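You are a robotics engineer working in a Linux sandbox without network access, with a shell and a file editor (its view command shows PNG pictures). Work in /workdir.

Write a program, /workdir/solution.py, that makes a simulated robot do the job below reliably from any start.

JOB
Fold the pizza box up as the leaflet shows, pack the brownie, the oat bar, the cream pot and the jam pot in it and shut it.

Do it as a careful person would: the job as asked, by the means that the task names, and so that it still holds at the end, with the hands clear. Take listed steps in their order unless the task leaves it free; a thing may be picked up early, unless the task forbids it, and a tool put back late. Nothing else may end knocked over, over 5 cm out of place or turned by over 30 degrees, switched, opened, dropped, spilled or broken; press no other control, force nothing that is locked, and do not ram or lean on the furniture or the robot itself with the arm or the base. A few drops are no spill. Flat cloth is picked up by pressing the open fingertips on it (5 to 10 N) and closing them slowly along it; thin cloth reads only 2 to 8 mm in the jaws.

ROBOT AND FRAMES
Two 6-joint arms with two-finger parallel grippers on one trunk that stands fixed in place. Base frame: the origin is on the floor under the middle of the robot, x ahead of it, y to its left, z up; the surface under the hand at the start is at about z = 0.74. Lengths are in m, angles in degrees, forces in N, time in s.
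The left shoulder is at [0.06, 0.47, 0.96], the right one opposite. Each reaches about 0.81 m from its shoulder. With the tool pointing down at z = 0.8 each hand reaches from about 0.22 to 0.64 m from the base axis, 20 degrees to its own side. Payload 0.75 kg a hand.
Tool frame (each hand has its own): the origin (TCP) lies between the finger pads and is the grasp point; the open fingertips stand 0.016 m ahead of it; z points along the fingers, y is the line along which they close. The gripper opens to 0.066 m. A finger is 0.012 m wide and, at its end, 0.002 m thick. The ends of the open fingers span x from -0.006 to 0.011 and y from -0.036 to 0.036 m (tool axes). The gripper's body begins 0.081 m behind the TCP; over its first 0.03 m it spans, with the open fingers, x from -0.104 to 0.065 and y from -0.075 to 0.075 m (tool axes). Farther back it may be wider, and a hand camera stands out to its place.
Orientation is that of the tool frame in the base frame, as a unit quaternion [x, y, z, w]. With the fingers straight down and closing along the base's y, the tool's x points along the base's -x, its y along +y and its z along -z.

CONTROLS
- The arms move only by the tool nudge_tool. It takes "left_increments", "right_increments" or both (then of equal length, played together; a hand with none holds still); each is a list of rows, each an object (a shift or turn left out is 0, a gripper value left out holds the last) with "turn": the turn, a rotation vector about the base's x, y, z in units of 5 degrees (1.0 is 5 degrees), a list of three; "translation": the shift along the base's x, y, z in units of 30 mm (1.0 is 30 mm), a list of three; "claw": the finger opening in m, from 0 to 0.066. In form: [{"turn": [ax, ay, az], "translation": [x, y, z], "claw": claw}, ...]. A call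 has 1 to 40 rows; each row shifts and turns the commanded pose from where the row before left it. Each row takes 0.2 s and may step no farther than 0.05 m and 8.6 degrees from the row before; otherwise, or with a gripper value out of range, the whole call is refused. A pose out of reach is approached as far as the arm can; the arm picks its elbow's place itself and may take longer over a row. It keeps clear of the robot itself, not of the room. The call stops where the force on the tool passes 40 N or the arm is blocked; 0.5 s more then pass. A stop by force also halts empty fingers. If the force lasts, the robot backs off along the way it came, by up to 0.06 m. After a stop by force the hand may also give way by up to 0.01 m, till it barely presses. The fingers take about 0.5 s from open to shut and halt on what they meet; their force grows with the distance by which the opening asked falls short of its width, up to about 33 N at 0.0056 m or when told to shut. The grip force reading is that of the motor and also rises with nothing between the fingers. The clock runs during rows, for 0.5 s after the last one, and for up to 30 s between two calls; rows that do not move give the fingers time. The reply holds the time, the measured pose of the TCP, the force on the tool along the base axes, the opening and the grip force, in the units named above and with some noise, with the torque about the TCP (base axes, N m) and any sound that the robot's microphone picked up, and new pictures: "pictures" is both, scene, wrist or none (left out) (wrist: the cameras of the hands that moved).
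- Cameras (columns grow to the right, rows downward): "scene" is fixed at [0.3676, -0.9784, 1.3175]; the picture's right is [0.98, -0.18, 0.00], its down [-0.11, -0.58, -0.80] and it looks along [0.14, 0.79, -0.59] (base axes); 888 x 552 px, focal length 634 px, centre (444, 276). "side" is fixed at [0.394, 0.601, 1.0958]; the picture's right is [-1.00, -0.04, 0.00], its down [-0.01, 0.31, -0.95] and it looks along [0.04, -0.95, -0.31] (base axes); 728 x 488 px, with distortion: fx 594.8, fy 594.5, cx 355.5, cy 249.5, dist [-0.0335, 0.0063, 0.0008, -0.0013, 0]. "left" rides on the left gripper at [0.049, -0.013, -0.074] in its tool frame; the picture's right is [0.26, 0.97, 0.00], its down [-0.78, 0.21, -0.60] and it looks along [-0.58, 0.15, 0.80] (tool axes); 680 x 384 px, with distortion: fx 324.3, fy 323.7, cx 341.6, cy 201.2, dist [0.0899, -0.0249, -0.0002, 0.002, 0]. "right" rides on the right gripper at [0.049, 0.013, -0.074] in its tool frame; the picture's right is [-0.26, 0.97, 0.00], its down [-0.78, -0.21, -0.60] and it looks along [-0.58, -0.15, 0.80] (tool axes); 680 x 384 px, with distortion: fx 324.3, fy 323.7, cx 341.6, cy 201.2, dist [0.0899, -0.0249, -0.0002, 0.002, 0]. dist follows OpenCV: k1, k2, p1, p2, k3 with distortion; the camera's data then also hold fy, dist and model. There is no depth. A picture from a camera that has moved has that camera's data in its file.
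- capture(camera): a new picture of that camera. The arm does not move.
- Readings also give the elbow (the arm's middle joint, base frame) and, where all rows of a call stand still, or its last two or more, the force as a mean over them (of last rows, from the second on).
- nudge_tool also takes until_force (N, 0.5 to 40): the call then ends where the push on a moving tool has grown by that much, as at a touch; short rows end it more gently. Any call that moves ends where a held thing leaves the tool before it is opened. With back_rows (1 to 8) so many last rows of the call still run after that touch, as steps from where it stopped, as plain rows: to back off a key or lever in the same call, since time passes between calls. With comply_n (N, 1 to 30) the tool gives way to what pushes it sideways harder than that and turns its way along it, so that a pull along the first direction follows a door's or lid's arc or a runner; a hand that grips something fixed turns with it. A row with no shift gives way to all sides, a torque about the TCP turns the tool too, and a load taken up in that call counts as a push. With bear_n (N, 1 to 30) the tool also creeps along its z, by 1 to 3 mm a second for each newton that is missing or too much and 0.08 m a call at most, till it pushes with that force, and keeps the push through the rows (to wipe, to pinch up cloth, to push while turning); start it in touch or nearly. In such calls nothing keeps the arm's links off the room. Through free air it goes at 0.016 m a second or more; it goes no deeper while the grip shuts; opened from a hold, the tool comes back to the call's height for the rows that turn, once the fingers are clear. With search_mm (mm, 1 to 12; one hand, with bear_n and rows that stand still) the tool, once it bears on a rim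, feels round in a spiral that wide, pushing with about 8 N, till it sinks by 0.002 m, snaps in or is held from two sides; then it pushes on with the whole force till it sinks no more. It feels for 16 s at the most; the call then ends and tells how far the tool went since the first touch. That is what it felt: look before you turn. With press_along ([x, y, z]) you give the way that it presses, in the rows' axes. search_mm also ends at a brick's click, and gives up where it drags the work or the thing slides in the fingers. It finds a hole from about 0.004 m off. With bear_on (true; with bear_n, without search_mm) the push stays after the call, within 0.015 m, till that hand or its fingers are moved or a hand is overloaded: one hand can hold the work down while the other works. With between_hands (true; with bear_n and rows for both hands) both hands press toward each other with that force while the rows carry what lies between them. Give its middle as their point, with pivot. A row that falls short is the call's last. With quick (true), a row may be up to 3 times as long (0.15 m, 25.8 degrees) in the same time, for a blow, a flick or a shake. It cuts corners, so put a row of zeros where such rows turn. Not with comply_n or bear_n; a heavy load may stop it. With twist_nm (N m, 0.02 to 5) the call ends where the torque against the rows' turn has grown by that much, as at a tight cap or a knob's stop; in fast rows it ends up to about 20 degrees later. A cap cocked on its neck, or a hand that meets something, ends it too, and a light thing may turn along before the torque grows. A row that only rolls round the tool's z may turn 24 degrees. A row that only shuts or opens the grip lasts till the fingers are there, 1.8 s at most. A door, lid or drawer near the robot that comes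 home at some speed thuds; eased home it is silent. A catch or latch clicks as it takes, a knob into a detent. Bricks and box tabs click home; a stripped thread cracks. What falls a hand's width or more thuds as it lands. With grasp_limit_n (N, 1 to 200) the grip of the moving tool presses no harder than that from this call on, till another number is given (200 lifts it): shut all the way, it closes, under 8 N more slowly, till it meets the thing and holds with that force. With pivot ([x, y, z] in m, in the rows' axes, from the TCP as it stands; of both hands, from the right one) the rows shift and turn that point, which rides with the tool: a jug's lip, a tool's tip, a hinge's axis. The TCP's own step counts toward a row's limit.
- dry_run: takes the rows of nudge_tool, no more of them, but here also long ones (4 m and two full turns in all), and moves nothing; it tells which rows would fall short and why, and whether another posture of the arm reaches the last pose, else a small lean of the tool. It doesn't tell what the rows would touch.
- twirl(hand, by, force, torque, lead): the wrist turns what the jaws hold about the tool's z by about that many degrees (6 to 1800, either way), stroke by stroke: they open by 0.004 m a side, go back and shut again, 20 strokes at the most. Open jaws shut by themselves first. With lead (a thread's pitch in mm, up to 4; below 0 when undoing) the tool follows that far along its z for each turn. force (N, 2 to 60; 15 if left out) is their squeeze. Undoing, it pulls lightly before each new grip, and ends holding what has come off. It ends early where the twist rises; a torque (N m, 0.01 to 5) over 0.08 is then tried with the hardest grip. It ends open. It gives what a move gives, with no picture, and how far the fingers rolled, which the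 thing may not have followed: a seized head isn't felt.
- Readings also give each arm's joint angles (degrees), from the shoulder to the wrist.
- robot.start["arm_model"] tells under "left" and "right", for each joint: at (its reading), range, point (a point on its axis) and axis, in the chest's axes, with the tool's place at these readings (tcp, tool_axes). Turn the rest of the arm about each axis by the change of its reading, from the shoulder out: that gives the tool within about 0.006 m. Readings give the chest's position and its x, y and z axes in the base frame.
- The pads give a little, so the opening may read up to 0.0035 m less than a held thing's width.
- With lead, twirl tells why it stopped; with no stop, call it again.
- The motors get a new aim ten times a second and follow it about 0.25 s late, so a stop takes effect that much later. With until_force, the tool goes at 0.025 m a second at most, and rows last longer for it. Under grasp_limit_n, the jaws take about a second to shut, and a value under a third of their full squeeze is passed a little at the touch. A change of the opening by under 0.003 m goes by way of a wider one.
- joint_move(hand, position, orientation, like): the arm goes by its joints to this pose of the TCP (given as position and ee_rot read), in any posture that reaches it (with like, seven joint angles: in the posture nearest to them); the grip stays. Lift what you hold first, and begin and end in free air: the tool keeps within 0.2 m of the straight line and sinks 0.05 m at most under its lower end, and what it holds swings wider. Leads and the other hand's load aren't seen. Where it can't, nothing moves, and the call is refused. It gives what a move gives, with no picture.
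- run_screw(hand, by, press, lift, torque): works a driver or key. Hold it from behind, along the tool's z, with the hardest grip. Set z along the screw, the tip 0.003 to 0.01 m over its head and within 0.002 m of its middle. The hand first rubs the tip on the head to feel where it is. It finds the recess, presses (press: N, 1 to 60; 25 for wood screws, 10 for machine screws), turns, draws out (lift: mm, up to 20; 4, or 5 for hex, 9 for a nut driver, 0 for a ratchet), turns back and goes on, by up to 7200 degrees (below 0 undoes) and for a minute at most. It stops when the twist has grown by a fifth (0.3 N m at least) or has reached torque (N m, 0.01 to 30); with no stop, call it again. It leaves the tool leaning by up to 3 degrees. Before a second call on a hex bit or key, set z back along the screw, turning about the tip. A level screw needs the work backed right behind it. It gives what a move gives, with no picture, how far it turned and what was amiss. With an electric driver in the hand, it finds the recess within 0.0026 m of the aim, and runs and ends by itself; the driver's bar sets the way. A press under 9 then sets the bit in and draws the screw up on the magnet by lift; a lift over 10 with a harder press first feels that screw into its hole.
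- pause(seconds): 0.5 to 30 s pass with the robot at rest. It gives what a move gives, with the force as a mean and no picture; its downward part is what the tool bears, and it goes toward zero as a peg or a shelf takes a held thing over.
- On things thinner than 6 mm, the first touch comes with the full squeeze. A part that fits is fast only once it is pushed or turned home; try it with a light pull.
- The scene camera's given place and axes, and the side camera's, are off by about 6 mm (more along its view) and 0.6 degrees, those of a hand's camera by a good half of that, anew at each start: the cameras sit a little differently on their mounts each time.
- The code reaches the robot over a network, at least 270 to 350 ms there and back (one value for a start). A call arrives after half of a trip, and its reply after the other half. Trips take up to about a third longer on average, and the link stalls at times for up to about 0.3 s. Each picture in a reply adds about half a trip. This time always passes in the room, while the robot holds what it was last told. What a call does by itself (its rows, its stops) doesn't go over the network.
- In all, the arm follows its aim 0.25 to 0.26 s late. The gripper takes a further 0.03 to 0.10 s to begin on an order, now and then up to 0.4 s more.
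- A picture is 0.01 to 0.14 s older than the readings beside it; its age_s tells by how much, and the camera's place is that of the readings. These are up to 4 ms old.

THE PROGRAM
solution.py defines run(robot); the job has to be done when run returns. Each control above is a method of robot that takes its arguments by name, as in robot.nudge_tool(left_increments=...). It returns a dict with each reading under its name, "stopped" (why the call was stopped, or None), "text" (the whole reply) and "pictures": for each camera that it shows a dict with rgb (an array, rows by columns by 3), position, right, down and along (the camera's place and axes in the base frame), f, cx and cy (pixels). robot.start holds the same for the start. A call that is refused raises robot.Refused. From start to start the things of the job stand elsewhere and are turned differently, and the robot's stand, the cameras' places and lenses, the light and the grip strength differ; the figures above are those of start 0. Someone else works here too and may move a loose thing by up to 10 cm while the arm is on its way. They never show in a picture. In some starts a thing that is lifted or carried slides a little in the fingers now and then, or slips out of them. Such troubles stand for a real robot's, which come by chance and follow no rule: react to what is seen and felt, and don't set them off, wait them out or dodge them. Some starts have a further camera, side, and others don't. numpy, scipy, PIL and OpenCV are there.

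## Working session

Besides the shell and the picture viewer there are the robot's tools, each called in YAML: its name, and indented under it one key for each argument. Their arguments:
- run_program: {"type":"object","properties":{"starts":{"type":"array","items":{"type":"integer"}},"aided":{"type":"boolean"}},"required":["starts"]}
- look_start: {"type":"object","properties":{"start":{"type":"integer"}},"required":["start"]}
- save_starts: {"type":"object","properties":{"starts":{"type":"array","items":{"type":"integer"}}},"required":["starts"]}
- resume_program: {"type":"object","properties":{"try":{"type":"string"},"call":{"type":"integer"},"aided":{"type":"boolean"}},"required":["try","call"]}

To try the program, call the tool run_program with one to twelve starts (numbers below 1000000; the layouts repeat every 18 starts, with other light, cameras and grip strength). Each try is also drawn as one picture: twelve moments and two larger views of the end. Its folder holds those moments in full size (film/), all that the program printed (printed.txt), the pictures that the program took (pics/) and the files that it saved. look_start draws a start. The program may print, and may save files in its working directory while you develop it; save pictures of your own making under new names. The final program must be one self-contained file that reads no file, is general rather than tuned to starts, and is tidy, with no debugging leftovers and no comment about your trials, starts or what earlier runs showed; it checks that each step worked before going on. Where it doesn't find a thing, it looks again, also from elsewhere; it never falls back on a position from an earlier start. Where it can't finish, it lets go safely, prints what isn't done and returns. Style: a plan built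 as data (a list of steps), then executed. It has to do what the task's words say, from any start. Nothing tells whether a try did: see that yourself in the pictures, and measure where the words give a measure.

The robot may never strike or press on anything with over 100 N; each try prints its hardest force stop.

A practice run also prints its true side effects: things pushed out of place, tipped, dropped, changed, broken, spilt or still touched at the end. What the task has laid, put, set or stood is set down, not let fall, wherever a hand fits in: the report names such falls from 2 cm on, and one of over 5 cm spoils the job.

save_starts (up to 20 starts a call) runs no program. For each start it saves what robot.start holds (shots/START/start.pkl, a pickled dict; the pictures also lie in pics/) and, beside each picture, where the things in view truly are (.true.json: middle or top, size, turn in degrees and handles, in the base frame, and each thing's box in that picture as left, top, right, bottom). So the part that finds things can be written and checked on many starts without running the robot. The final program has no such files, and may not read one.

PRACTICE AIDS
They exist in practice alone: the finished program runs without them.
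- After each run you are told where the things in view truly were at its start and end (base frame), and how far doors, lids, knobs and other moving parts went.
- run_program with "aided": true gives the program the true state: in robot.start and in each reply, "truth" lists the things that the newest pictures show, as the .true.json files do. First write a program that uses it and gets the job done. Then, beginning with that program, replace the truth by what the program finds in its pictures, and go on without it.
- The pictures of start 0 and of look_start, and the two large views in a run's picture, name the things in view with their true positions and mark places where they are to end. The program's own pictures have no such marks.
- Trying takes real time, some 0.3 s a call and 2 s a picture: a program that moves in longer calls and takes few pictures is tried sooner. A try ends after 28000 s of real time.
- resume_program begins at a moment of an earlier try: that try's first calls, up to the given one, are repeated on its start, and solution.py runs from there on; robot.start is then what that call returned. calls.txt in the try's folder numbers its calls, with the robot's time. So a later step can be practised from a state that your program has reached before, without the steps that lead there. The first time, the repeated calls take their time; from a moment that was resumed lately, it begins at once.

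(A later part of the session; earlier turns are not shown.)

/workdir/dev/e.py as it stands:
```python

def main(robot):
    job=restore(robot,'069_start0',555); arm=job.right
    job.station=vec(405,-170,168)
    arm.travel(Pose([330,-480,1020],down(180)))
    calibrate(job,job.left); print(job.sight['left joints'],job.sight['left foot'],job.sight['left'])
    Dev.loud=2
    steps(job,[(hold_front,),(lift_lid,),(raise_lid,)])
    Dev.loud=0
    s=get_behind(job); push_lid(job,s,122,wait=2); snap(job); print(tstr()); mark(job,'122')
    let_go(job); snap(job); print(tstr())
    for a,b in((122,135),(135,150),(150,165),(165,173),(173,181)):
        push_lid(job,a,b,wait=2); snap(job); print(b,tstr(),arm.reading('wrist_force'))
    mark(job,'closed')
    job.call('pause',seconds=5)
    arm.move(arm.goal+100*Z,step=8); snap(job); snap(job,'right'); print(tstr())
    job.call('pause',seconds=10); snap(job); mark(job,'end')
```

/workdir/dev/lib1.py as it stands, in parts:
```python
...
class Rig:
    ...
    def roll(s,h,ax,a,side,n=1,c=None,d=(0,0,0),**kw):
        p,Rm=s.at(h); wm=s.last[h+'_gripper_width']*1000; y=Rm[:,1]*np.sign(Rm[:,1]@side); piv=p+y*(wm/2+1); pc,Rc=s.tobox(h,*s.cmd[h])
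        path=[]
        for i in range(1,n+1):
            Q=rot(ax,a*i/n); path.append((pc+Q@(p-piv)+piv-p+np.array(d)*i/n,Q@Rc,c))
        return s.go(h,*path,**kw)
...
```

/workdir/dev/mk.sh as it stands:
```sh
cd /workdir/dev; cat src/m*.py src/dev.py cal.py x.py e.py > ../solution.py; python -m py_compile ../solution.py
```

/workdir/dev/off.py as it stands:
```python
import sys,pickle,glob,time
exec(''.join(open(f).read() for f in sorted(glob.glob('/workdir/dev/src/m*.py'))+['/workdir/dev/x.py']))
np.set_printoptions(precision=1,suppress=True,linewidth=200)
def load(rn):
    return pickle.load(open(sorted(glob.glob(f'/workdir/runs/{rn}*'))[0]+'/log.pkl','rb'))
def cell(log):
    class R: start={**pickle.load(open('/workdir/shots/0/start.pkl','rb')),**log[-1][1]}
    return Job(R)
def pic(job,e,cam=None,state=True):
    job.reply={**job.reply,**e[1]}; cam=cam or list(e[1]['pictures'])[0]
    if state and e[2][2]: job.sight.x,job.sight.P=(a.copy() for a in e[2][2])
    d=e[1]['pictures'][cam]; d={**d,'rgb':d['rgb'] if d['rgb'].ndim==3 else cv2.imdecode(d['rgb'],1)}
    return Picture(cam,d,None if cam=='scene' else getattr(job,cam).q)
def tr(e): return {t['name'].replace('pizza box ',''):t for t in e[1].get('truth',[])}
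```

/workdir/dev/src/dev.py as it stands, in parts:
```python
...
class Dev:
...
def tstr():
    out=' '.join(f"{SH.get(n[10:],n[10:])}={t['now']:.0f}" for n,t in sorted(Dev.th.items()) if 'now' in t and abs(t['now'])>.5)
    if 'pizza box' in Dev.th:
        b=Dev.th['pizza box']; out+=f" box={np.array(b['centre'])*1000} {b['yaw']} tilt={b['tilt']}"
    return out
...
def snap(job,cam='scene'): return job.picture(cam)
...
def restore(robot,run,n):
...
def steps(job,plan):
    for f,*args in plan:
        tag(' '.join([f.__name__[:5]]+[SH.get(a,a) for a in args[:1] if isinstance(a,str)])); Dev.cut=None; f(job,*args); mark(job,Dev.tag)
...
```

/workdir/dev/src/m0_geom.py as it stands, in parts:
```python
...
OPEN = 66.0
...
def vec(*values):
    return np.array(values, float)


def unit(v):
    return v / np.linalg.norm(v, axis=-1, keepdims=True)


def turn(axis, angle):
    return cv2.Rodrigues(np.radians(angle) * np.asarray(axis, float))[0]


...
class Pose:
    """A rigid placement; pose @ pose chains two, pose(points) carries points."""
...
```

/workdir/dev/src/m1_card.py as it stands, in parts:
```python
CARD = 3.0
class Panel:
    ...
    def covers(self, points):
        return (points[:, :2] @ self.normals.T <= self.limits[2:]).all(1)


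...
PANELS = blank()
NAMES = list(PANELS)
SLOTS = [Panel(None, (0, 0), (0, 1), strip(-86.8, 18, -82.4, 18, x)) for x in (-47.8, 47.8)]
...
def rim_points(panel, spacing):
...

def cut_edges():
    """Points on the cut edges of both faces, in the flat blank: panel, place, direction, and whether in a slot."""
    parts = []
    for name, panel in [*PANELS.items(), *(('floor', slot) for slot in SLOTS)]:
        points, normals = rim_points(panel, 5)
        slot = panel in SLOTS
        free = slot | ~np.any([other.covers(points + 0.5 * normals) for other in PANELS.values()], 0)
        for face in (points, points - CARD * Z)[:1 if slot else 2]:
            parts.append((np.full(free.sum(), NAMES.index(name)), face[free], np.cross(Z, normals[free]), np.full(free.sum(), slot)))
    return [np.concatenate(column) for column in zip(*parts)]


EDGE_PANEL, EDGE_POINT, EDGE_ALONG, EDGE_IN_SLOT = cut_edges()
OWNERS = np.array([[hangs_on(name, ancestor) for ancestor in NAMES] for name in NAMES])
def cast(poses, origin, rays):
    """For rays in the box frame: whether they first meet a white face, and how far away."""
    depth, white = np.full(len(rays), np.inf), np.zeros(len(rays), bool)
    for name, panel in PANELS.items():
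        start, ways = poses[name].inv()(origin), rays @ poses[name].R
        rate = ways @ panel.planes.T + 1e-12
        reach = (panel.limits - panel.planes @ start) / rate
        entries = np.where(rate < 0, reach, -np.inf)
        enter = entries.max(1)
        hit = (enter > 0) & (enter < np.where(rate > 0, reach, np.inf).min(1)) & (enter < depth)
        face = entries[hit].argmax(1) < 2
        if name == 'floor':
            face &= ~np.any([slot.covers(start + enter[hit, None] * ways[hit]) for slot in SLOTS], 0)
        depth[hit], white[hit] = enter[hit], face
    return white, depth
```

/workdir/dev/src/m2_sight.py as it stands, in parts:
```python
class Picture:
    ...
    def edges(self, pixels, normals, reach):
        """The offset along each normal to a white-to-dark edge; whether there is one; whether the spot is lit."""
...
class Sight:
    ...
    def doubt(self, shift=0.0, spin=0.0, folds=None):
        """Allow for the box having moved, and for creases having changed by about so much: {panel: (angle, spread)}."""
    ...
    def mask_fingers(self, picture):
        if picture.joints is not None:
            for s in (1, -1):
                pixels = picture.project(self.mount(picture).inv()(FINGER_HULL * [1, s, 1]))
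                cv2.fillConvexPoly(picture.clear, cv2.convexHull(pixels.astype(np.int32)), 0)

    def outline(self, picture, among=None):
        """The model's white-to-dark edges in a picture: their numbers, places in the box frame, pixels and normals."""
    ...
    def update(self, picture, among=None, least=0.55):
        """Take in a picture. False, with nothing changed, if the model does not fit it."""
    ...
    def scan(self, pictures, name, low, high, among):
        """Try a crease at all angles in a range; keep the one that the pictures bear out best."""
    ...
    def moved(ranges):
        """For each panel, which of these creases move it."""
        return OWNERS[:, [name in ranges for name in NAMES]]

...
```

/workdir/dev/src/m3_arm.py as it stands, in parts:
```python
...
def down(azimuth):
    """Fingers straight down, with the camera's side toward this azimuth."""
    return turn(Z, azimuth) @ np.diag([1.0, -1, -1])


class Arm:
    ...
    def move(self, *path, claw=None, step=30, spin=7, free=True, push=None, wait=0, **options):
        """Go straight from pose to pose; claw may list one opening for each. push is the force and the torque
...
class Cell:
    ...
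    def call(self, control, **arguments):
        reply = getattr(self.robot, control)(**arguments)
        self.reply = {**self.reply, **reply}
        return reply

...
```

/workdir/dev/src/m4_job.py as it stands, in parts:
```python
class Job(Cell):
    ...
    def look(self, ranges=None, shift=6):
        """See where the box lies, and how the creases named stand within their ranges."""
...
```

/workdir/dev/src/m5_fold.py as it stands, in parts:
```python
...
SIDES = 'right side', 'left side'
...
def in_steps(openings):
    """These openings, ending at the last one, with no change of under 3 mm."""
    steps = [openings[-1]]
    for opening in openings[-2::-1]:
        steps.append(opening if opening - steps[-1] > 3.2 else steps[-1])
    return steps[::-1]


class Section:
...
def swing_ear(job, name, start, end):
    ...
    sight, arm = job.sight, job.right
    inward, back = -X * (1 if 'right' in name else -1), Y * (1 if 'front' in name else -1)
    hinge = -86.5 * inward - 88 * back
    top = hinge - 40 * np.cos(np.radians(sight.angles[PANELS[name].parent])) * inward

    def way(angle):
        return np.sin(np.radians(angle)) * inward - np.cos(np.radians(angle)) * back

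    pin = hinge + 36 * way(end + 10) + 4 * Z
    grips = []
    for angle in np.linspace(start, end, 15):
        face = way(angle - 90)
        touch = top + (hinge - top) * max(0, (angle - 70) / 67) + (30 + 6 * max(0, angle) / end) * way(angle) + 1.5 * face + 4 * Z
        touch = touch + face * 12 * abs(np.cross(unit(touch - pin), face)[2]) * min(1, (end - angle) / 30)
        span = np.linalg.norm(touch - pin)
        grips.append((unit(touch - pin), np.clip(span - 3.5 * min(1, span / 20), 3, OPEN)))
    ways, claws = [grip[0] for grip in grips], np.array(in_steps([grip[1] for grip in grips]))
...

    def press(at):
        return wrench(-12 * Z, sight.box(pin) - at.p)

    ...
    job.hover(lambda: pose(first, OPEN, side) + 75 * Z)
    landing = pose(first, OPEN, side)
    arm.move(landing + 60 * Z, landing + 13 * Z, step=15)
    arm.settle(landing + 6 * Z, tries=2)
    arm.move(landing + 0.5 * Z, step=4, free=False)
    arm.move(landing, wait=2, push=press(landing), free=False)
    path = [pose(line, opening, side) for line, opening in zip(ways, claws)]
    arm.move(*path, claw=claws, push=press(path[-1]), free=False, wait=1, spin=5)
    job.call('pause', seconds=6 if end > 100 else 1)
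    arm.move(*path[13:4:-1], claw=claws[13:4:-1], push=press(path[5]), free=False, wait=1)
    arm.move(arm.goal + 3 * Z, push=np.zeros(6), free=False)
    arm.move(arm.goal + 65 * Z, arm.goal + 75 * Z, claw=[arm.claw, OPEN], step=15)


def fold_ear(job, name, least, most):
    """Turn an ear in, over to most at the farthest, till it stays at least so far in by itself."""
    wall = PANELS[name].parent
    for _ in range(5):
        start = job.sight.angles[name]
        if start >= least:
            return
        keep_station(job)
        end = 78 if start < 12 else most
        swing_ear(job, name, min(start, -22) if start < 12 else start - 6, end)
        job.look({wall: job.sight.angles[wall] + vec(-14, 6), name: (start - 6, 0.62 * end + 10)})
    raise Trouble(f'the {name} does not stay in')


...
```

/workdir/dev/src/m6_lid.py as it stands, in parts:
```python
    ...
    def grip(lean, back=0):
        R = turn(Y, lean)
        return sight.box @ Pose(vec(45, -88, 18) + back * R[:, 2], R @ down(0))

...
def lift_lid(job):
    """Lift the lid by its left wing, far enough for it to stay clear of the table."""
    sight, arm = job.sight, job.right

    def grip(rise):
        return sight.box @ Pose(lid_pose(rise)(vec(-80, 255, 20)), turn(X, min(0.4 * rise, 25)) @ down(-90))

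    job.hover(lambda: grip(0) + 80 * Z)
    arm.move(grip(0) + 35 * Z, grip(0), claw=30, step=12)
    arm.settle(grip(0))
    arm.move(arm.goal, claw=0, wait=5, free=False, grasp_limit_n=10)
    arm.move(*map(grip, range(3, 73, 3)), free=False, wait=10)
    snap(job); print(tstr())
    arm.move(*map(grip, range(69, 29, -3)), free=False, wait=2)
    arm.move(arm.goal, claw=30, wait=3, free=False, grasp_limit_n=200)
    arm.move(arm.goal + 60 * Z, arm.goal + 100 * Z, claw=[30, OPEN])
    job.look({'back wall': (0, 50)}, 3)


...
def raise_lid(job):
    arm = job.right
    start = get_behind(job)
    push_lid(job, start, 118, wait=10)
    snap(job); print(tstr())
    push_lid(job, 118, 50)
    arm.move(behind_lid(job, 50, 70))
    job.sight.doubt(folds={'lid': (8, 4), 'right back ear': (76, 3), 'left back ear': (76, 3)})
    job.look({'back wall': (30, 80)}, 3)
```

View /workdir/dev/a.png

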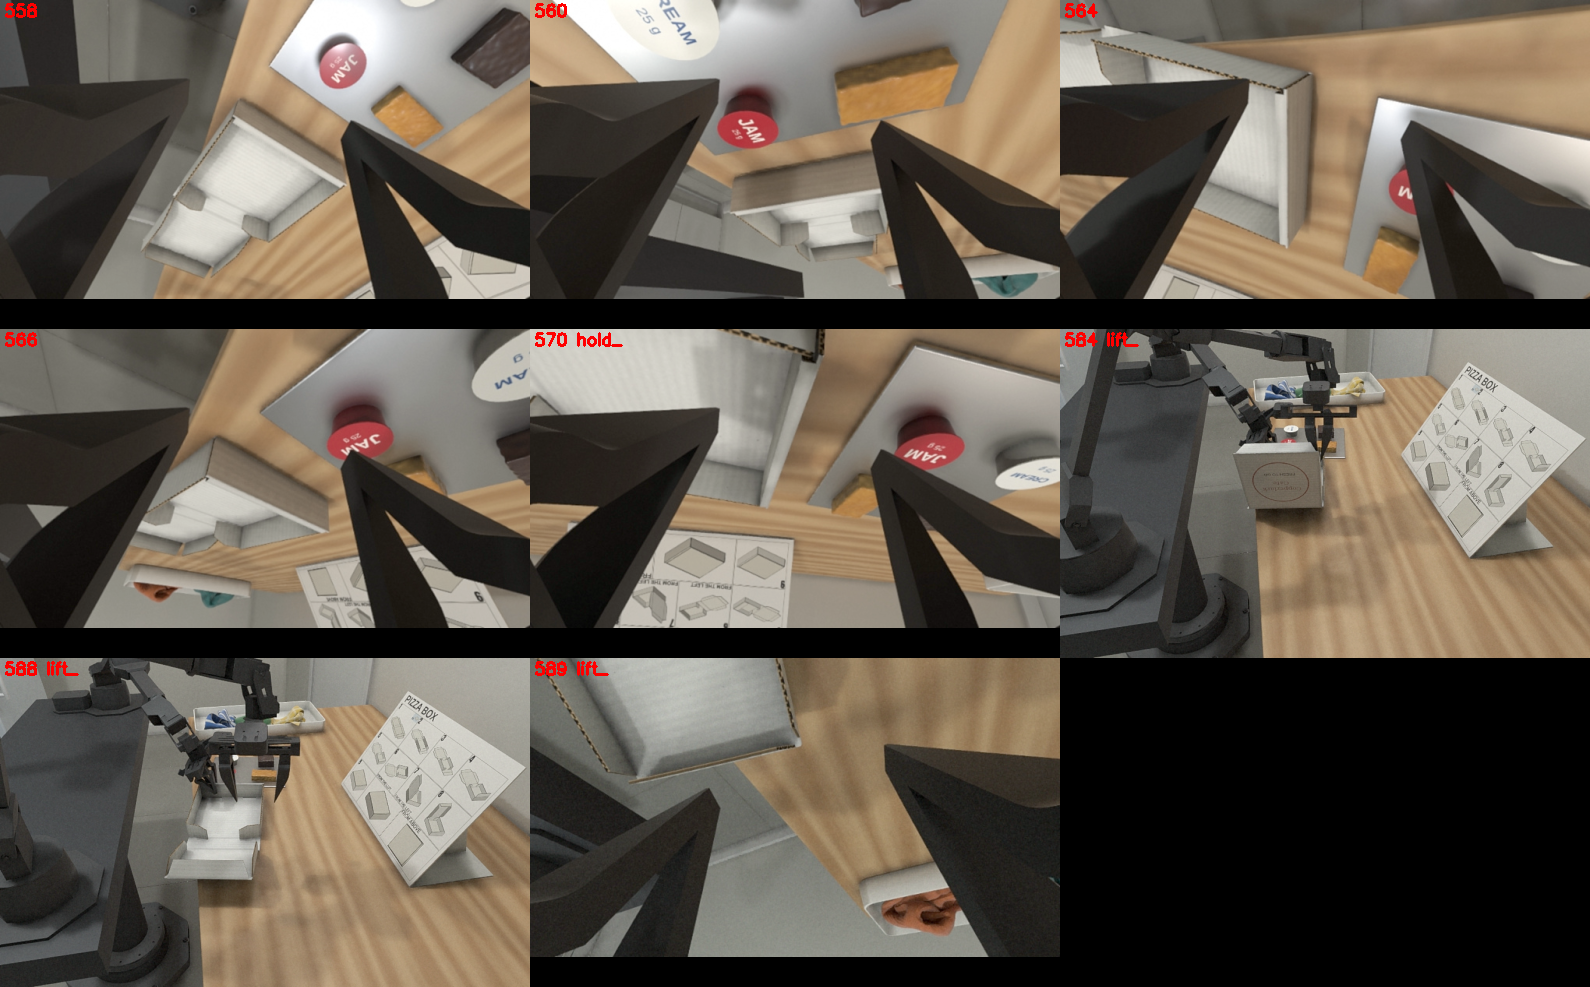

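```bash
cd /workdir/dev; python - <<'E'
s=open('src/m5_fold.py').read()
a=s.index("    pin = hinge + 36 * way(end + 10) + 4 * Z"); b=s.index("    def press(at):")
s=s[:a]+'''    tilt, radius, beyond = (30, 42, 7) if end > 135 else (0, 36, 10)
    pin = hinge + radius * way(end + beyond) + (4 + tilt / 15) * Z
    angles, grips = np.linspace(start, end, 15), []
    for angle in angles:
        face = way(angle - 90)
        touch = top + (hinge - top) * min(1, max(0, (angle - 70) / 67)) + (radius - 6 + 6 * max(0, angle) / end) * way(angle) + 1.5 * face + pin * Z
        touch = touch + face * (12 - tilt / 5) * abs(np.cross(unit(touch - pin), face)[2]) * min(1, (end - angle) / 30)
        span = np.linalg.norm(touch - pin)
        grips.append((unit(touch - pin), np.clip(span - 3.5 * min(1, span / 20), 3, OPEN)))
    ways, claws = [grip[0] for grip in grips], np.array(in_steps([grip[1] for grip in grips]))
    first = unit(ways[0] + 0.25 * (claws[0] > 50 and not tilt) * way(start - 90))

    def pose(line, opening, side):
        R = turn(np.cross(line, Z), 4) @ turn(line, tilt * np.cross(back, inward)[2])
        return sight.box @ Pose(pin + R @ line * opening / 2, R @ down(np.degrees(np.arctan2(line[1], line[0])) + 90 * side))

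'''+s[b:]
s=s.replace('''    arm.move(*path[13:4:-1], claw=claws[13:4:-1], push=press(path[5]), free=False, wait=1)
''','''    last = max(1, np.sum(angles < 0.62 * end - 12) - 1)
    arm.move(*path[last:-1][::-1], claw=claws[last:-1][::-1], push=press(path[last]), free=False, wait=1)
''')
s=s.replace("    job.call('pause', seconds=6 if end > 100 else 1)\n","    job.call('pause', seconds=6 if end > 100 else 1)\n    snap(job); print(tstr())\n")
s=s.replace("end = 78 if start < 12 else most","end = 78 if start < 12 else 130 if start < 62 else most")
open('src/m5_fold.py','w').write(s)
s=open('src/m6_lid.py').read()
s=s.replace("    job.look({'back wall': (0, 50)}, 3)","    sight.doubt(folds={'lid': (0, 4), 'left lid wing': (92, 4)})\n    job.look({'back wall': (0, 50)}, 3)")
s=s.replace("'right back ear': (76, 3), 'left back ear': (76, 3)","'right back ear': (88, 3), 'left back ear': (88, 3)")
open('src/m6_lid.py','w').write(s)
s=open('e.py').read()
s=s.replace("restore(robot,'069_start0',555)","restore(robot,'068_start0',543)").replace("    job.station=vec(405,-170,168)\n","""    Dev.loud=2; Dev.show=('right back ear','left back ear')+SIDES
    steps(job,[(fold_ear,'right back ear',84,152),(fold_ear,'left back ear',84,152)]); Dev.loud=0; Dev.show=()
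    job.station=vec(405,-170,168); steps(job,[(keep_station,)])
""")
open('e.py','w').write(s)
E
cat > t9.py <<'E'
from off import *
for name in('right back ear','left back ear','right front ear'):
    inward, back = -X * (1 if 'right' in name else -1), Y * (1 if 'front' in name else -1)
    way=lambda a: np.sin(np.radians(a)) * inward - np.cos(np.radians(a)) * back
    line=way(60); print(name, turn(line,30*np.cross(back,inward)[2])@Z, way(150))
E
python t9.py
```

```text
right back ear [-0.2 -0.4  0.9] [-0.5 -0.9 -0. ]
left back ear [ 0.2 -0.4  0.9] [ 0.5 -0.9  0. ]
right front ear [-0.2  0.4  0.9] [-0.5  0.9  0. ]
```

```bash
cd /workdir/dev; sh mk.sh
```

```text
(no output)
```

resume_program:
  try: "068_start0"
  call: 543
  aided: true

```text
start 0: the program ran to its end; ended at 1235 s after 84 calls; force stops 0; side effects: snack box front is still touched; snack box inner is still touched; picture: runs/071_start0/film.png
truly, at the start (base frame, m): pizza box middle [0.462, -0.25, 0.741], turned 169.0 degrees; brownie middle [0.557, 0.09, 0.757], turned -98.0 degrees; pizza box inside top [0.462, -0.252, 0.743], turned 169.0 degrees; oat bar middle [0.535, 0.0, 0.755], turned -15.0 degrees; cream pot middle [0.449, 0.113, 0.755], turned -102.0 degrees; jam pot middle [0.431, 0.025, 0.755], turned -102.0 degrees; pizza box right side middle [0.356, -0.23, 0.741], turned to 0.0 degrees (shut 90.0, open 0.0); pizza box right front ear middle [0.378, -0.116, 0.741], turned to -0.0 degrees (shut 90.0, open 0.0); pizza box front wall middle [0.484, -0.139, 0.741], turned to -0.0 degrees (shut 90.0, open 0.0); pizza box wall top middle [0.488, -0.114, 0.741], turned to 0.0 degrees (shut 90.0, open 0.0); pizza box right back ear middle [0.335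, -0.34, 0.741], turned to 0.0 degrees (shut 90.0, open 0.0); pizza box back wall middle [0.441, -0.361, 0.741], turned to -0.0 degrees (shut 90.0, open 0.0); pizza box inner wall middle [0.493, -0.09, 0.741], turned to 0.0 degrees (shut 90.0, open 0.0); snack tray middle [0.494, 0.057, 0.742], turned -102.0 degrees; pizza box left side middle [0.569, -0.27, 0.741], turned to 0.0 degrees (shut 90.0, open 0.0); pizza box left front ear middle [0.59, -0.157, 0.741], turned to -0.0 degrees (shut 90.0, open 0.0)
truly, at the end (base frame, m): pizza box middle [0.409, -0.173, 0.745], turned 167.0 degrees; brownie middle [0.557, 0.09, 0.757], turned -98.0 degrees; pizza box inside top [0.409, -0.174, 0.746], turned 167.0 degrees; oat bar middle [0.535, 0.0, 0.755], turned -15.0 degrees; cream pot middle [0.449, 0.113, 0.755], turned -102.0 degrees; jam pot middle [0.431, 0.025, 0.755], turned -102.0 degrees; pizza box right front ear middle [0.371, -0.073, 0.767], turned to 89.6 degrees (shut 90.0, open 0.0); pizza box wall top middle [0.429, -0.087, 0.789], turned to 83.0 degrees (shut 90.0, open 0.0); pizza box inner wall middle [0.428, -0.09, 0.768], turned to 97.5 degrees (shut 90.0, open 0.0); pizza box front wall middle [0.429, -0.083, 0.767], turned to 89.5 degrees (shut 90.0, open 0.0); pizza box right side middle [0.325, -0.154, 0.766], turned to 89.9 degrees (shut 90.0, open 0.0); pizza box left side middle [0.494, -0.192, 0.767], turned to 88.8 degrees (shut 90.0, open 0.0); pizza box lid flap middle [0.346, -0.449, 0.838], turned to 102.9 degrees (shut 90.0, open 0.0); snack tray middle [0.494, 0.057, 0.742], turned -102.0 degrees; pizza box right back ear middle [0.329, -0.245, 0.766], turned to 89.0 degrees (shut 90.0, open 0.0); pizza box right lid wing middle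 [0.285, -0.359, 0.808], turned to 98.7 degrees (shut 90.0, open 0.0)
truly, parts that move: pizza box right side turns from 90 (shut) to 0 (open) degrees: 0 at the start, 0 to 90 on the way, 89.9 at the end; pizza box right front ear turns from 90 (shut) to 0 (open) degrees: -0 at the start, -0 to 89.6 on the way, 89.6 at the end; pizza box front wall turns from 90 (shut) to 0 (open) degrees: -0 at the start, -0 to 89.5 on the way, 89.5 at the end; pizza box wall top turns from 90 (shut) to 0 (open) degrees: 0 at the start, 0 to 83.1 on the way, 83 at the end; pizza box right back ear turns from 90 (shut) to 0 (open) degrees: 0 at the start, 0 to 150.4 on the way, 89 at the end; pizza box back wall turns from 90 (shut) to 0 (open) degrees: -0 at the start, -0.8 to 22.3 on the way, 22.3 at the end; pizza box inner wall turns from 90 (shut) to 0 (open) degrees: 0 at the start, 0 to 98.5 on the way, 97.5 at the end; pizza box left side turns from 90 (shut) to 0 (open) degrees: 0 at the start, 0 to 89.5 on the way, 88.8 at the end
.4] dr=[ 1.5 -1.6  1. ] F=[13.  6. 20.] w=5.9 g=0   RBE=89.1 LBE=148.9 RS=89.9 LS=88.6
FW=89 IW=97 LBE=149 LFE=90 LW=103 LS=89 LF=103 RBE=89 RFE=90 RW=99 RS=90 WT=82 box=[ 421. -340.  741.] -167.0 tilt=0
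571 fold_ LBE r p=[-62.4  71.8   7.6] d=[-0.7 -0.  -0.1] dr=[ 0.4 -0.1  0.2] F=[-8. -1.  9.] w=50.0 g=0   RBE=89.1 LBE=87.5 RS=89.9 LS=88.7
572 fold_ LBE r p=[-61.6  72.    8.3] d=[ 0.1  0.2 -2.4] dr=[ 0.2 -0.2  0.1] F=[-5. -0. -5.] w=50.0 g=0   RBE=89.1 LBE=87.5 RS=89.9 LS=88.7
  see 575 fold_ LBE  LF=109/103 LS=88/89 LBE=88/88 box=[ 420. -338.  193.] e=[-0.8  0.3] t=1123
MARK 575 fold_ LBE t=1123
  see 578 keep_  LF=109/103 box=[ 420. -338.  193.] e=[-0.7  0.2] t=1130
  see 586 keep_  LF=109/103 RS=90/90 box=[ 410. -172.  168.] e=[-0.2 -0.7] t=1147
MARK 586 keep_ t=1147
  see 593 keep_  LF=108/103 box=[ 408. -174.  168.] e=[-2.  -3.4] t=1160
  see 599 keep_  LF=108/103 box=[ 408. -174.  168.] e=[-1.9 -3.3] t=1171
[-0.2 -0.9 -0.3  3.3 -0.4 -0.3] [-0.   1.2  1.2] [-1.   3.4 -2.9  0.  -0.1 -0.1]
606 hold_ l p=[ 44.3 -86.3  20.9] d=[-0.5  1.9  3.3] dr=[ 0.5  0.2 -0.2] F=[-10.  12.   0.] w=8.5 g=23   FW=90 IW=98 LBE=87 LFE=90 LW=103 LS=89 LF=103 RBE=89 RFE=90 RW=99 RS=90 WT=83 box=[ 410. -172.  742.] 167.0 tilt=0
MARK 606 hold_ t=1188
  see 609 lift_  LF=108/103 box=[ 408. -174.  168.] e=[-0.8 -1.8] t=1192
613 lift_ r p=[-80.3 255.4  19.3] d=[ 0.   1.1 -0.2] dr=[0.3 0.  0.3] F=[-5. -1. -0.] w=2.2 g=10   FW=90 IW=98 LBE=87 LFE=90 LW=91 LS=89 LF=103 RBE=89 RFE=90 RW=99 RS=90 WT=83 box=[ 409. -171.  742.] 167.0 tilt=0
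614 lift_ r p=[-83.  126.5 161. ] d=[-3.   2.1 -1.8] dr=[ 1.1 -0.2  0.4] F=[3. 4. 1.] w=2.2 g=10   FW=90 IW=98 LBE=87 LFE=90 LW=90 LS=89 lid=11 LF=103 RBE=89 RFE=90 RW=99 RS=90 WT=83 box=[ 410. -171.  743.] 168.0 tilt=1
FW=90 IW=98 LBE=87 LFE=90 LW=90 LS=89 lid=11 LF=103 RBE=89 RFE=90 RW=99 RS=90 WT=83 box=[ 410. -171.  743.] 168.0 tilt=1
616 lift_ r p=[-79.5 224.3  96.9] d=[ 0.5  0.5 -2.4] dr=[ 0.8 -0.3  0.4] F=[-6. -3. -1.] w=2.2 g=10   FW=90 IW=98 LBE=87 LFE=90 LW=90 LS=89 lid=3 LF=103 RBE=89 RFE=90 RW=99 RS=90 WT=83 box=[ 409. -171.  742.] 167.0 tilt=0
617 lift_ r p=[-79.6 224.5  96.9] d=[ 0.4  0.7 -2.4] dr=[ 0.8 -0.3  0.4] F=[-1. -0. -0.] w=30.3 g=0   FW=90 IW=98 LBE=87 LFE=90 LW=90 LS=89 lid=-1 LF=103 RBE=89 RFE=90 RW=99 RS=90 WT=83 box=[ 409. -172.  743.] 167.0 tilt=0
TROUBLE 627 lift_ the box cannot be made out
END BW=22 FW=90 IW=98 LBE=87 LFE=90 LW=90 LS=89 lid=-1 LF=103 RBE=89 RFE=90 RW=99 RS=90 WT=83 box=[ 409. -173.  745.] 167.0 tilt=0
```

```bash
cd /workdir/dev; head -22 ../runs/071*/printed.txt | cut -c1-200; cat >> off.py <<'E'

def draw(S,p,among=None,scale=1.5):
    S.mask_fingers(p); n,_,px,nm=S.outline(p,among); im=cv2.resize(np.ascontiguousarray((255*(p.rgb[:,:,::-1]/255.)**.8).astype(np.uint8)),None,fx=scale,fy=scale)
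    if len(n):
        off,found,lit=p.edges(px,nm,2.5)
        for q,o,f,l in zip(px,off,found,lit): cv2.circle(im,tuple(((q+.5)*scale).astype(int)),1,(0,255,0) if f and abs(o)<1.5 else (0,0,255) if l else (255,0,0),-1)
    return im
def show(ims,cols=2):
    h=max(i.shape[0] for i in ims); w=max(i.shape[1] for i in ims); ims=[np.pad(i,((0,h-i.shape[0]),(0,w-i.shape[1]),(0,0))) for i in ims]
    while len(ims)%cols: ims.append(ims[0]*0)
    cv2.imwrite('/workdir/dev/a.png',np.vstack([np.hstack(ims[r:r+cols]) for r in range(0,len(ims),cols)]))
def entries(log): return {e[3]:e for e in log}
E
cat > t9.py <<'E'
from off import *
log=load('071'); job=cell(log); E=entries(log); S=job.sight
ns=[n for n in E if n>617 and E[n][1].get('pictures')]; print(ns)
ps=[pic(job,E[ns[0]]),pic(job,E[ns[1]],state=False)]
ranges={'back wall':(0,50)}; moved=S.moved(ranges)
S.doubt(3,0.75,{'back wall':(0,0.01)})
for p in ps: print(S.update(p,~moved.any(1)),S.shown,getattr(S,'match',0),S['box'])
ims=[draw(S,p,~moved.any(1),1) for p in ps]
S.scan(ps,'back wall',0,50,moved[:,0]); print(S.scores)
for p in ps: print(S.update(p),S.shown,S.match,S['box'],S.angles['back wall'],S.angles['lid'])
show(ims+[draw(S,p,None,1) for p in ps])
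E
python t9.py
```

```text
  see 546 fold_ RBE  LF=108/103 box=[ 424. -344.  196.] e=[ 0.7 -0.5] t=1056
550 fold_ RBE r p=[61.7 79.7  9.7] d=[ 0.3 -0.4  0.9] dr=[-0.2 -0.3  0.1] F=[3. 1. 3.] w=65.5 g=0   RBE=74.1 LBE=78.0 RS=90.0 LS=89.5
551 fold_ RBE r p=[61.9 79.6  8.7] d=[ 0.5 -0.5  0.4] dr=[-0.2 -0.3 -0.1] F=[ 1.  0. 13.] w=65.5 g=0   RBE=74.1 LBE=78.0 RS=90.0 LS=89.5
552 fold_ RBE r p=[67.6 53.5  6.9] d=[-1.4  3.5  0.7] dr=[-0.4 -0.5  0.4] F=[-8.  3. 10.] w=12.2 g=0   RBE=142.0 LBE=78.0 RS=90.0 LS=89.5
FW=89 IW=98 LBE=78 LFE=90 LW=103 LS=90 LF=103 RBE=150 RFE=90 RW=99 RS=90 WT=80 box=[ 420. -345.  741.] -164.0 tilt=0
555 fold_ RBE r p=[67.9 70.6  7.6] d=[ 7.  -1.8 -0.2] dr=[-0.7 -1.6  0.1] F=[12. -2. 17.] w=52.5 g=3   RBE=89.4 LBE=77.9 RS=90.0 LS=89.4
556 fold_ RBE r p=[65.1 71.6  8.4] d=[ 4.2 -0.8 -2.4] dr=[-0.5 -1.2 -0.3] F=[ 1. -0. -4.] w=51.8 g=0   RBE=89.3 LBE=77.9 RS=89.9 LS=89.4
  see 559 fold_ RBE  LF=108/103 RS=89/90 RBE=89/89 box=[ 419. -344.  196.] e=[ 0.3 -0.5] t=1085
MARK 559 fold_ RBE t=1085
  see 562 fold_ LBE  LF=108/103 box=[ 418. -343.  196.] e=[-0.5  1.3] t=1095
566 fold_ LBE r p=[-62.5  79.8  10.1] d=[-2.2  0.   1.3] dr=[0.1 0.1 0.3] F=[ 5. -1.  4.] w=65.9 g=0   RBE=89.3 LBE=77.9 RS=89.9 LS=89.4
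567 fold_ LBE r p=[-62.7  80.    8.1] d=[-2.4  0.2 -0.2] dr=[0.  0.2 0.2] F=[-2.  1. 10.] w=65.9 g=0   RBE=89.3 LBE=77.9 RS=89.9 LS=89.4
568 fold_ LBE r p=[-66.2  55.2   6.6] d=[2.8 5.2 0.4] dr=[ 1.5 -1.6  1. ] F=[13.  6. 20.] w=5.9 g=0   RBE=89.1 LBE=148.9 RS=89.9 LS=88.6
FW=89 IW=97 LBE=149 LFE=90 LW=103 LS=89 LF=103 RBE=89 RFE=90 RW=99 RS=90 WT=82 box=[ 421. -340.  741.] -167.0 tilt=0
571 fold_ LBE r p=[-62.4  71.8   7.6] d=[-0.7 -0.  -0.1] dr=[ 0.4 -0.1  0.2] F=[-8. -1.  9.] w=50.0 g=0   RBE=89.1 LBE=87.5 RS=89.9 LS=88.7
572 fold_ LBE r p=[-61.6  72.    8.3] d=[ 0.1  0.2 -2.4] dr=[ 0.2 -0.2  0.1] F=[-5. -0. -5.] w=50.0 g=0   RBE=89.1 LBE=87.5 RS=89.9 LS=88.7
  see 575 fold_ LBE  LF=109/103 LS=88/89 LBE=88/88 box=[ 420. -338.  193.] e=[-0.8  0.3] t=1123
MARK 575 fold_ LBE t=1123
  see 578 keep_  LF=109/103 box=[ 420. -338.  193.] e=[-0.7  0.2] t=1130
  see 586 keep_  LF=109/103 RS=90/90 box=[ 410. -172.  168.] e=[-0.2 -0.7] t=1147
MARK 586 keep_ t=1147
  see 593 keep_  LF=108/103 box=[ 408. -174.  168.] e=[-2.  -3.4] t=1160
[619, 620, 622, 623, 625, 626]
False 73 (np.float64(0.5342465753424658), np.int64(39)) [ 408.2 -173.8  740.   167.5]
False 0 (np.float64(0.5342465753424658), np.int64(39)) [ 408.2 -173.8  740.   167.5]
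(array([ 0.,  2.,  4.,  6.,  8., 10., 12., 14., 16., 18., 20., 22., 24., 26., 28., 30., 32., 34., 36., 38., 40., 42., 44., 46., 48., 50.]), array([-30.6, -22. , -10.3,  -4.6, -10.3, -19.6, -26.7, -25.2, -21.8, -16.5,  -8.1,  13. ,  -5.3, -24.8, -26.4, -28.2, -32.8, -35.3, -31. , -24.6, -28.6, -32.4, -31. , -31.7, -32.4, -31.9],
      dtype=float32))
True 180 (np.float64(0.6111111111111112), np.int64(110)) [ 407.8 -173.4  740.   167.4] 22.483169970840493 -0.7417179773755499
True 105 (np.float64(0.5904761904761905), np.int64(62)) [ 408.4 -179.3  740.1  167.5] 24.233215227548403 -1.5484326422273074
```

View /workdir/dev/a.png

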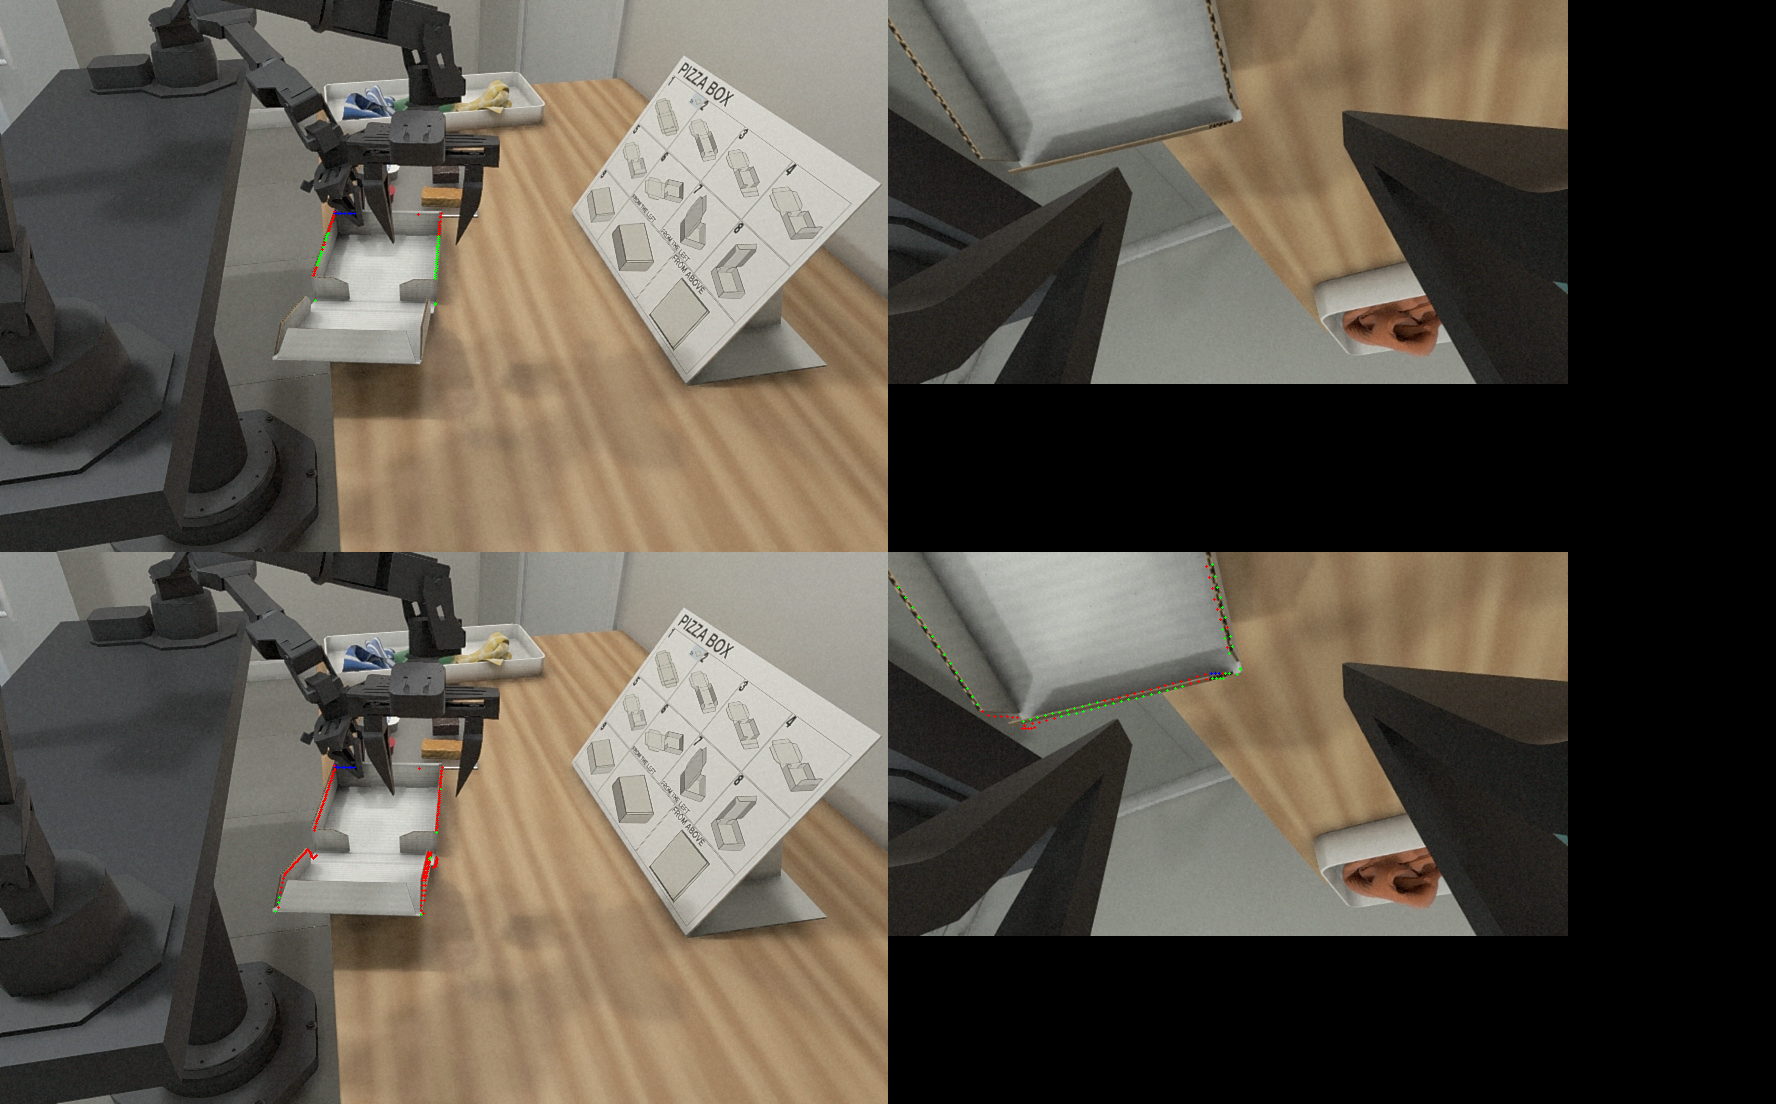

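```bash
cd /workdir/dev; cp src/m1_card.py m1_old.py; cat > t10.py <<'E'
from off import *
for rn in sys.argv[1:]:
    log=load(rn); job=cell(log); S=job.sight; st=pickle.load(open(sorted(glob.glob(f'/workdir/runs/{rn}*'))[0]+'/states.pkl','rb')); E=entries(log); out=[]
    for n in sorted(st):
        if n-1 in E and E[n][1].get('pictures') and E[n-1][1].get('pictures') and E[n][2][0]=='capture':
            r=''
            for k in(n-1,n):
                p=pic(job,E[k],state=False); S.x,S.P=st[n]['x'].copy(),st[n]['P'].copy(); S.doubt(2,.5); S.match=(0,0); S.update(p); r+=f' {S.match[0]:.2f}/{S.match[1]}'
            out.append(f'{n}:{r}')
    print(rn,' |'.join(out))
E
python t10.py 064 068 071
python - <<'E'
s=open('/workdir/dev/src/m1_card.py').read()
a=s.index('def cut_edges'); b=s.index('EDGE_PANEL, EDGE_POINT')
s=s[:a]+'''def joined(points, normals):
    """Whether the blank goes on beyond these points of a panel's rim."""
    return np.any([panel.covers(points + 0.5 * normals) for panel in PANELS.values()], 0)


def card_edges():
    """Points on the cut edges of both faces and on the creases' outside, in the flat blank: panel, place and direction."""
    parts = []
    for name, panel in [*PANELS.items(), *(('floor', slot) for slot in SLOTS)]:
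        points, normals = rim_points(panel, 5)
        slot = panel in SLOTS
        for face, keep in ((points, slot | ~joined(points, normals)), (points - CARD * Z, np.full(len(points), not slot))):
            parts.append((np.full(keep.sum(), NAMES.index(name)), face[keep], np.cross(Z, normals[keep])))
    return [np.concatenate(column) for column in zip(*parts)]


'''+s[b:]
s=s.replace("EDGE_PANEL, EDGE_POINT, EDGE_ALONG, EDGE_IN_SLOT = cut_edges()","EDGE_PANEL, EDGE_POINT, EDGE_ALONG = card_edges()\nWHITE = {name: np.r_[True, True, joined((panel.outline + np.roll(panel.outline, -1, 0)) / 2, panel.normals)] for name, panel in PANELS.items()}")
s=s.replace("face = entries[hit].argmax(1) < 2","face = WHITE[name][entries[hit].argmax(1)]")
open('/workdir/dev/src/m1_card.py','w').write(s)
E
time python t10.py 064 068 071; python t9.py
```

```text
064 279: 0.93/297 0.64/68 |298: 0.92/305 0.59/58 |311: 0.85/338 0.54/55 |314: 0.91/357 0.88/114 |324: 0.92/322 0.83/91 |327: 0.87/302 0.68/73 |340: 0.77/280 0.79/85 |355: 0.73/262 0.73/66 |368: 0.76/274 0.74/65 |371: 0.75/271 0.49/24 |378: 0.72/268 0.38/15 |381: 0.72/265 0.55/43 |388: 0.70/252 0.64/44 |391: 0.69/251 0.72/62 |409: 0.16/49 0.05/5
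068 391: 0.68/246 0.72/34 |418: 0.80/229 0.71/25 |421: 0.78/223 0.60/33 |429: 0.78/217 0.36/19 |432: 0.69/149 0.70/30 |453: 0.66/150 0.63/27 |467: 0.73/200 0.52/25 |470: 0.78/236 0.67/45 |490: 0.79/255 0.81/54 |505: 0.76/226 0.57/45 |508: 0.73/189 0.69/29 |529: 0.72/200 0.67/26 |543: 0.70/211 0.71/34
071 546: 0.71/236 0.36/46 |559: 0.70/229 0.59/70 |562: 0.69/217 0.68/50 |575: 0.65/201 0.61/49 |578: 0.66/213 0.44/24 |586: 0.71/149 0.48/30 |593: 0.69/144 0.82/113 |599: 0.70/146 0.87/122 |609: 0.58/105 0.62/44
064 279: 0.88/292 0.67/71 |298: 0.88/301 0.61/63 |311: 0.82/335 0.53/57 |314: 0.88/354 0.88/115 |324: 0.89/318 0.85/93 |327: 0.84/301 0.69/74 |340: 0.73/281 0.78/85 |355: 0.67/270 0.73/88 |368: 0.73/275 0.77/99 |371: 0.72/271 0.49/24 |378: 0.71/268 0.51/24 |381: 0.70/265 0.55/43 |388: 0.68/252 0.64/44 |391: 0.67/253 0.74/100 |409: 0.18/57 0.06/6
068 391: 0.64/241 0.63/52 |418: 0.77/278 0.75/45 |421: 0.78/281 0.75/77 |429: 0.81/313 0.63/64 |432: 0.71/208 0.70/30 |453: 0.69/204 0.63/27 |467: 0.75/273 0.56/35 |470: 0.81/362 0.67/45 |490: 0.82/382 0.78/52 |505: 0.80/357 0.59/58 |508: 0.77/318 0.69/29 |529: 0.76/325 0.67/26 |543: 0.74/334 0.69/34
071 546: 0.71/329 0.36/46 |559: 0.69/323 0.59/70 |562: 0.69/312 0.68/50 |575: 0.63/290 0.60/48 |578: 0.66/329 0.62/64 |586: 0.66/194 0.48/61 |593: 0.61/184 0.66/113 |599: 0.61/185 0.70/121 |609: 0.49/122 0.65/65
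[619, 620, 622, 623, 625, 626]
False 102 (np.float64(0.45098039215686275), np.int64(46)) [ 408.2 -173.8  740.   167.5]
False 0 (np.float64(0.45098039215686275), np.int64(46)) [ 408.2 -173.8  740.   167.5]
(array([ 0.,  2.,  4.,  6.,  8., 10., 12., 14., 16., 18., 20., 22., 24., 26., 28., 30., 32., 34., 36., 38., 40., 42., 44., 46., 48., 50.]), array([-32.9, -23.6, -12.1, -13.2, -19.8, -30.1, -37.5, -37.1, -33.8, -26.7, -17.5,  37.3,  -4. , -30.1, -37.5, -41.2, -38.9, -50.5, -46.4, -40.7, -40.8, -45.4, -42.2, -41.7, -44.8, -53.8],
      dtype=float32))
True 276 (np.float64(0.6594202898550725), np.int64(182)) [ 408.1 -172.5  740.   167.4] 22.25676137419251 -0.4338631298826184
False 139 (np.float64(0.3381294964028777), np.int64(47)) [ 408.1 -172.5  740.   167.4] 22.25676137419251 -0.4338631298826184
real	0m37.771s
user	0m45.081s
sys	0m1.495s
```

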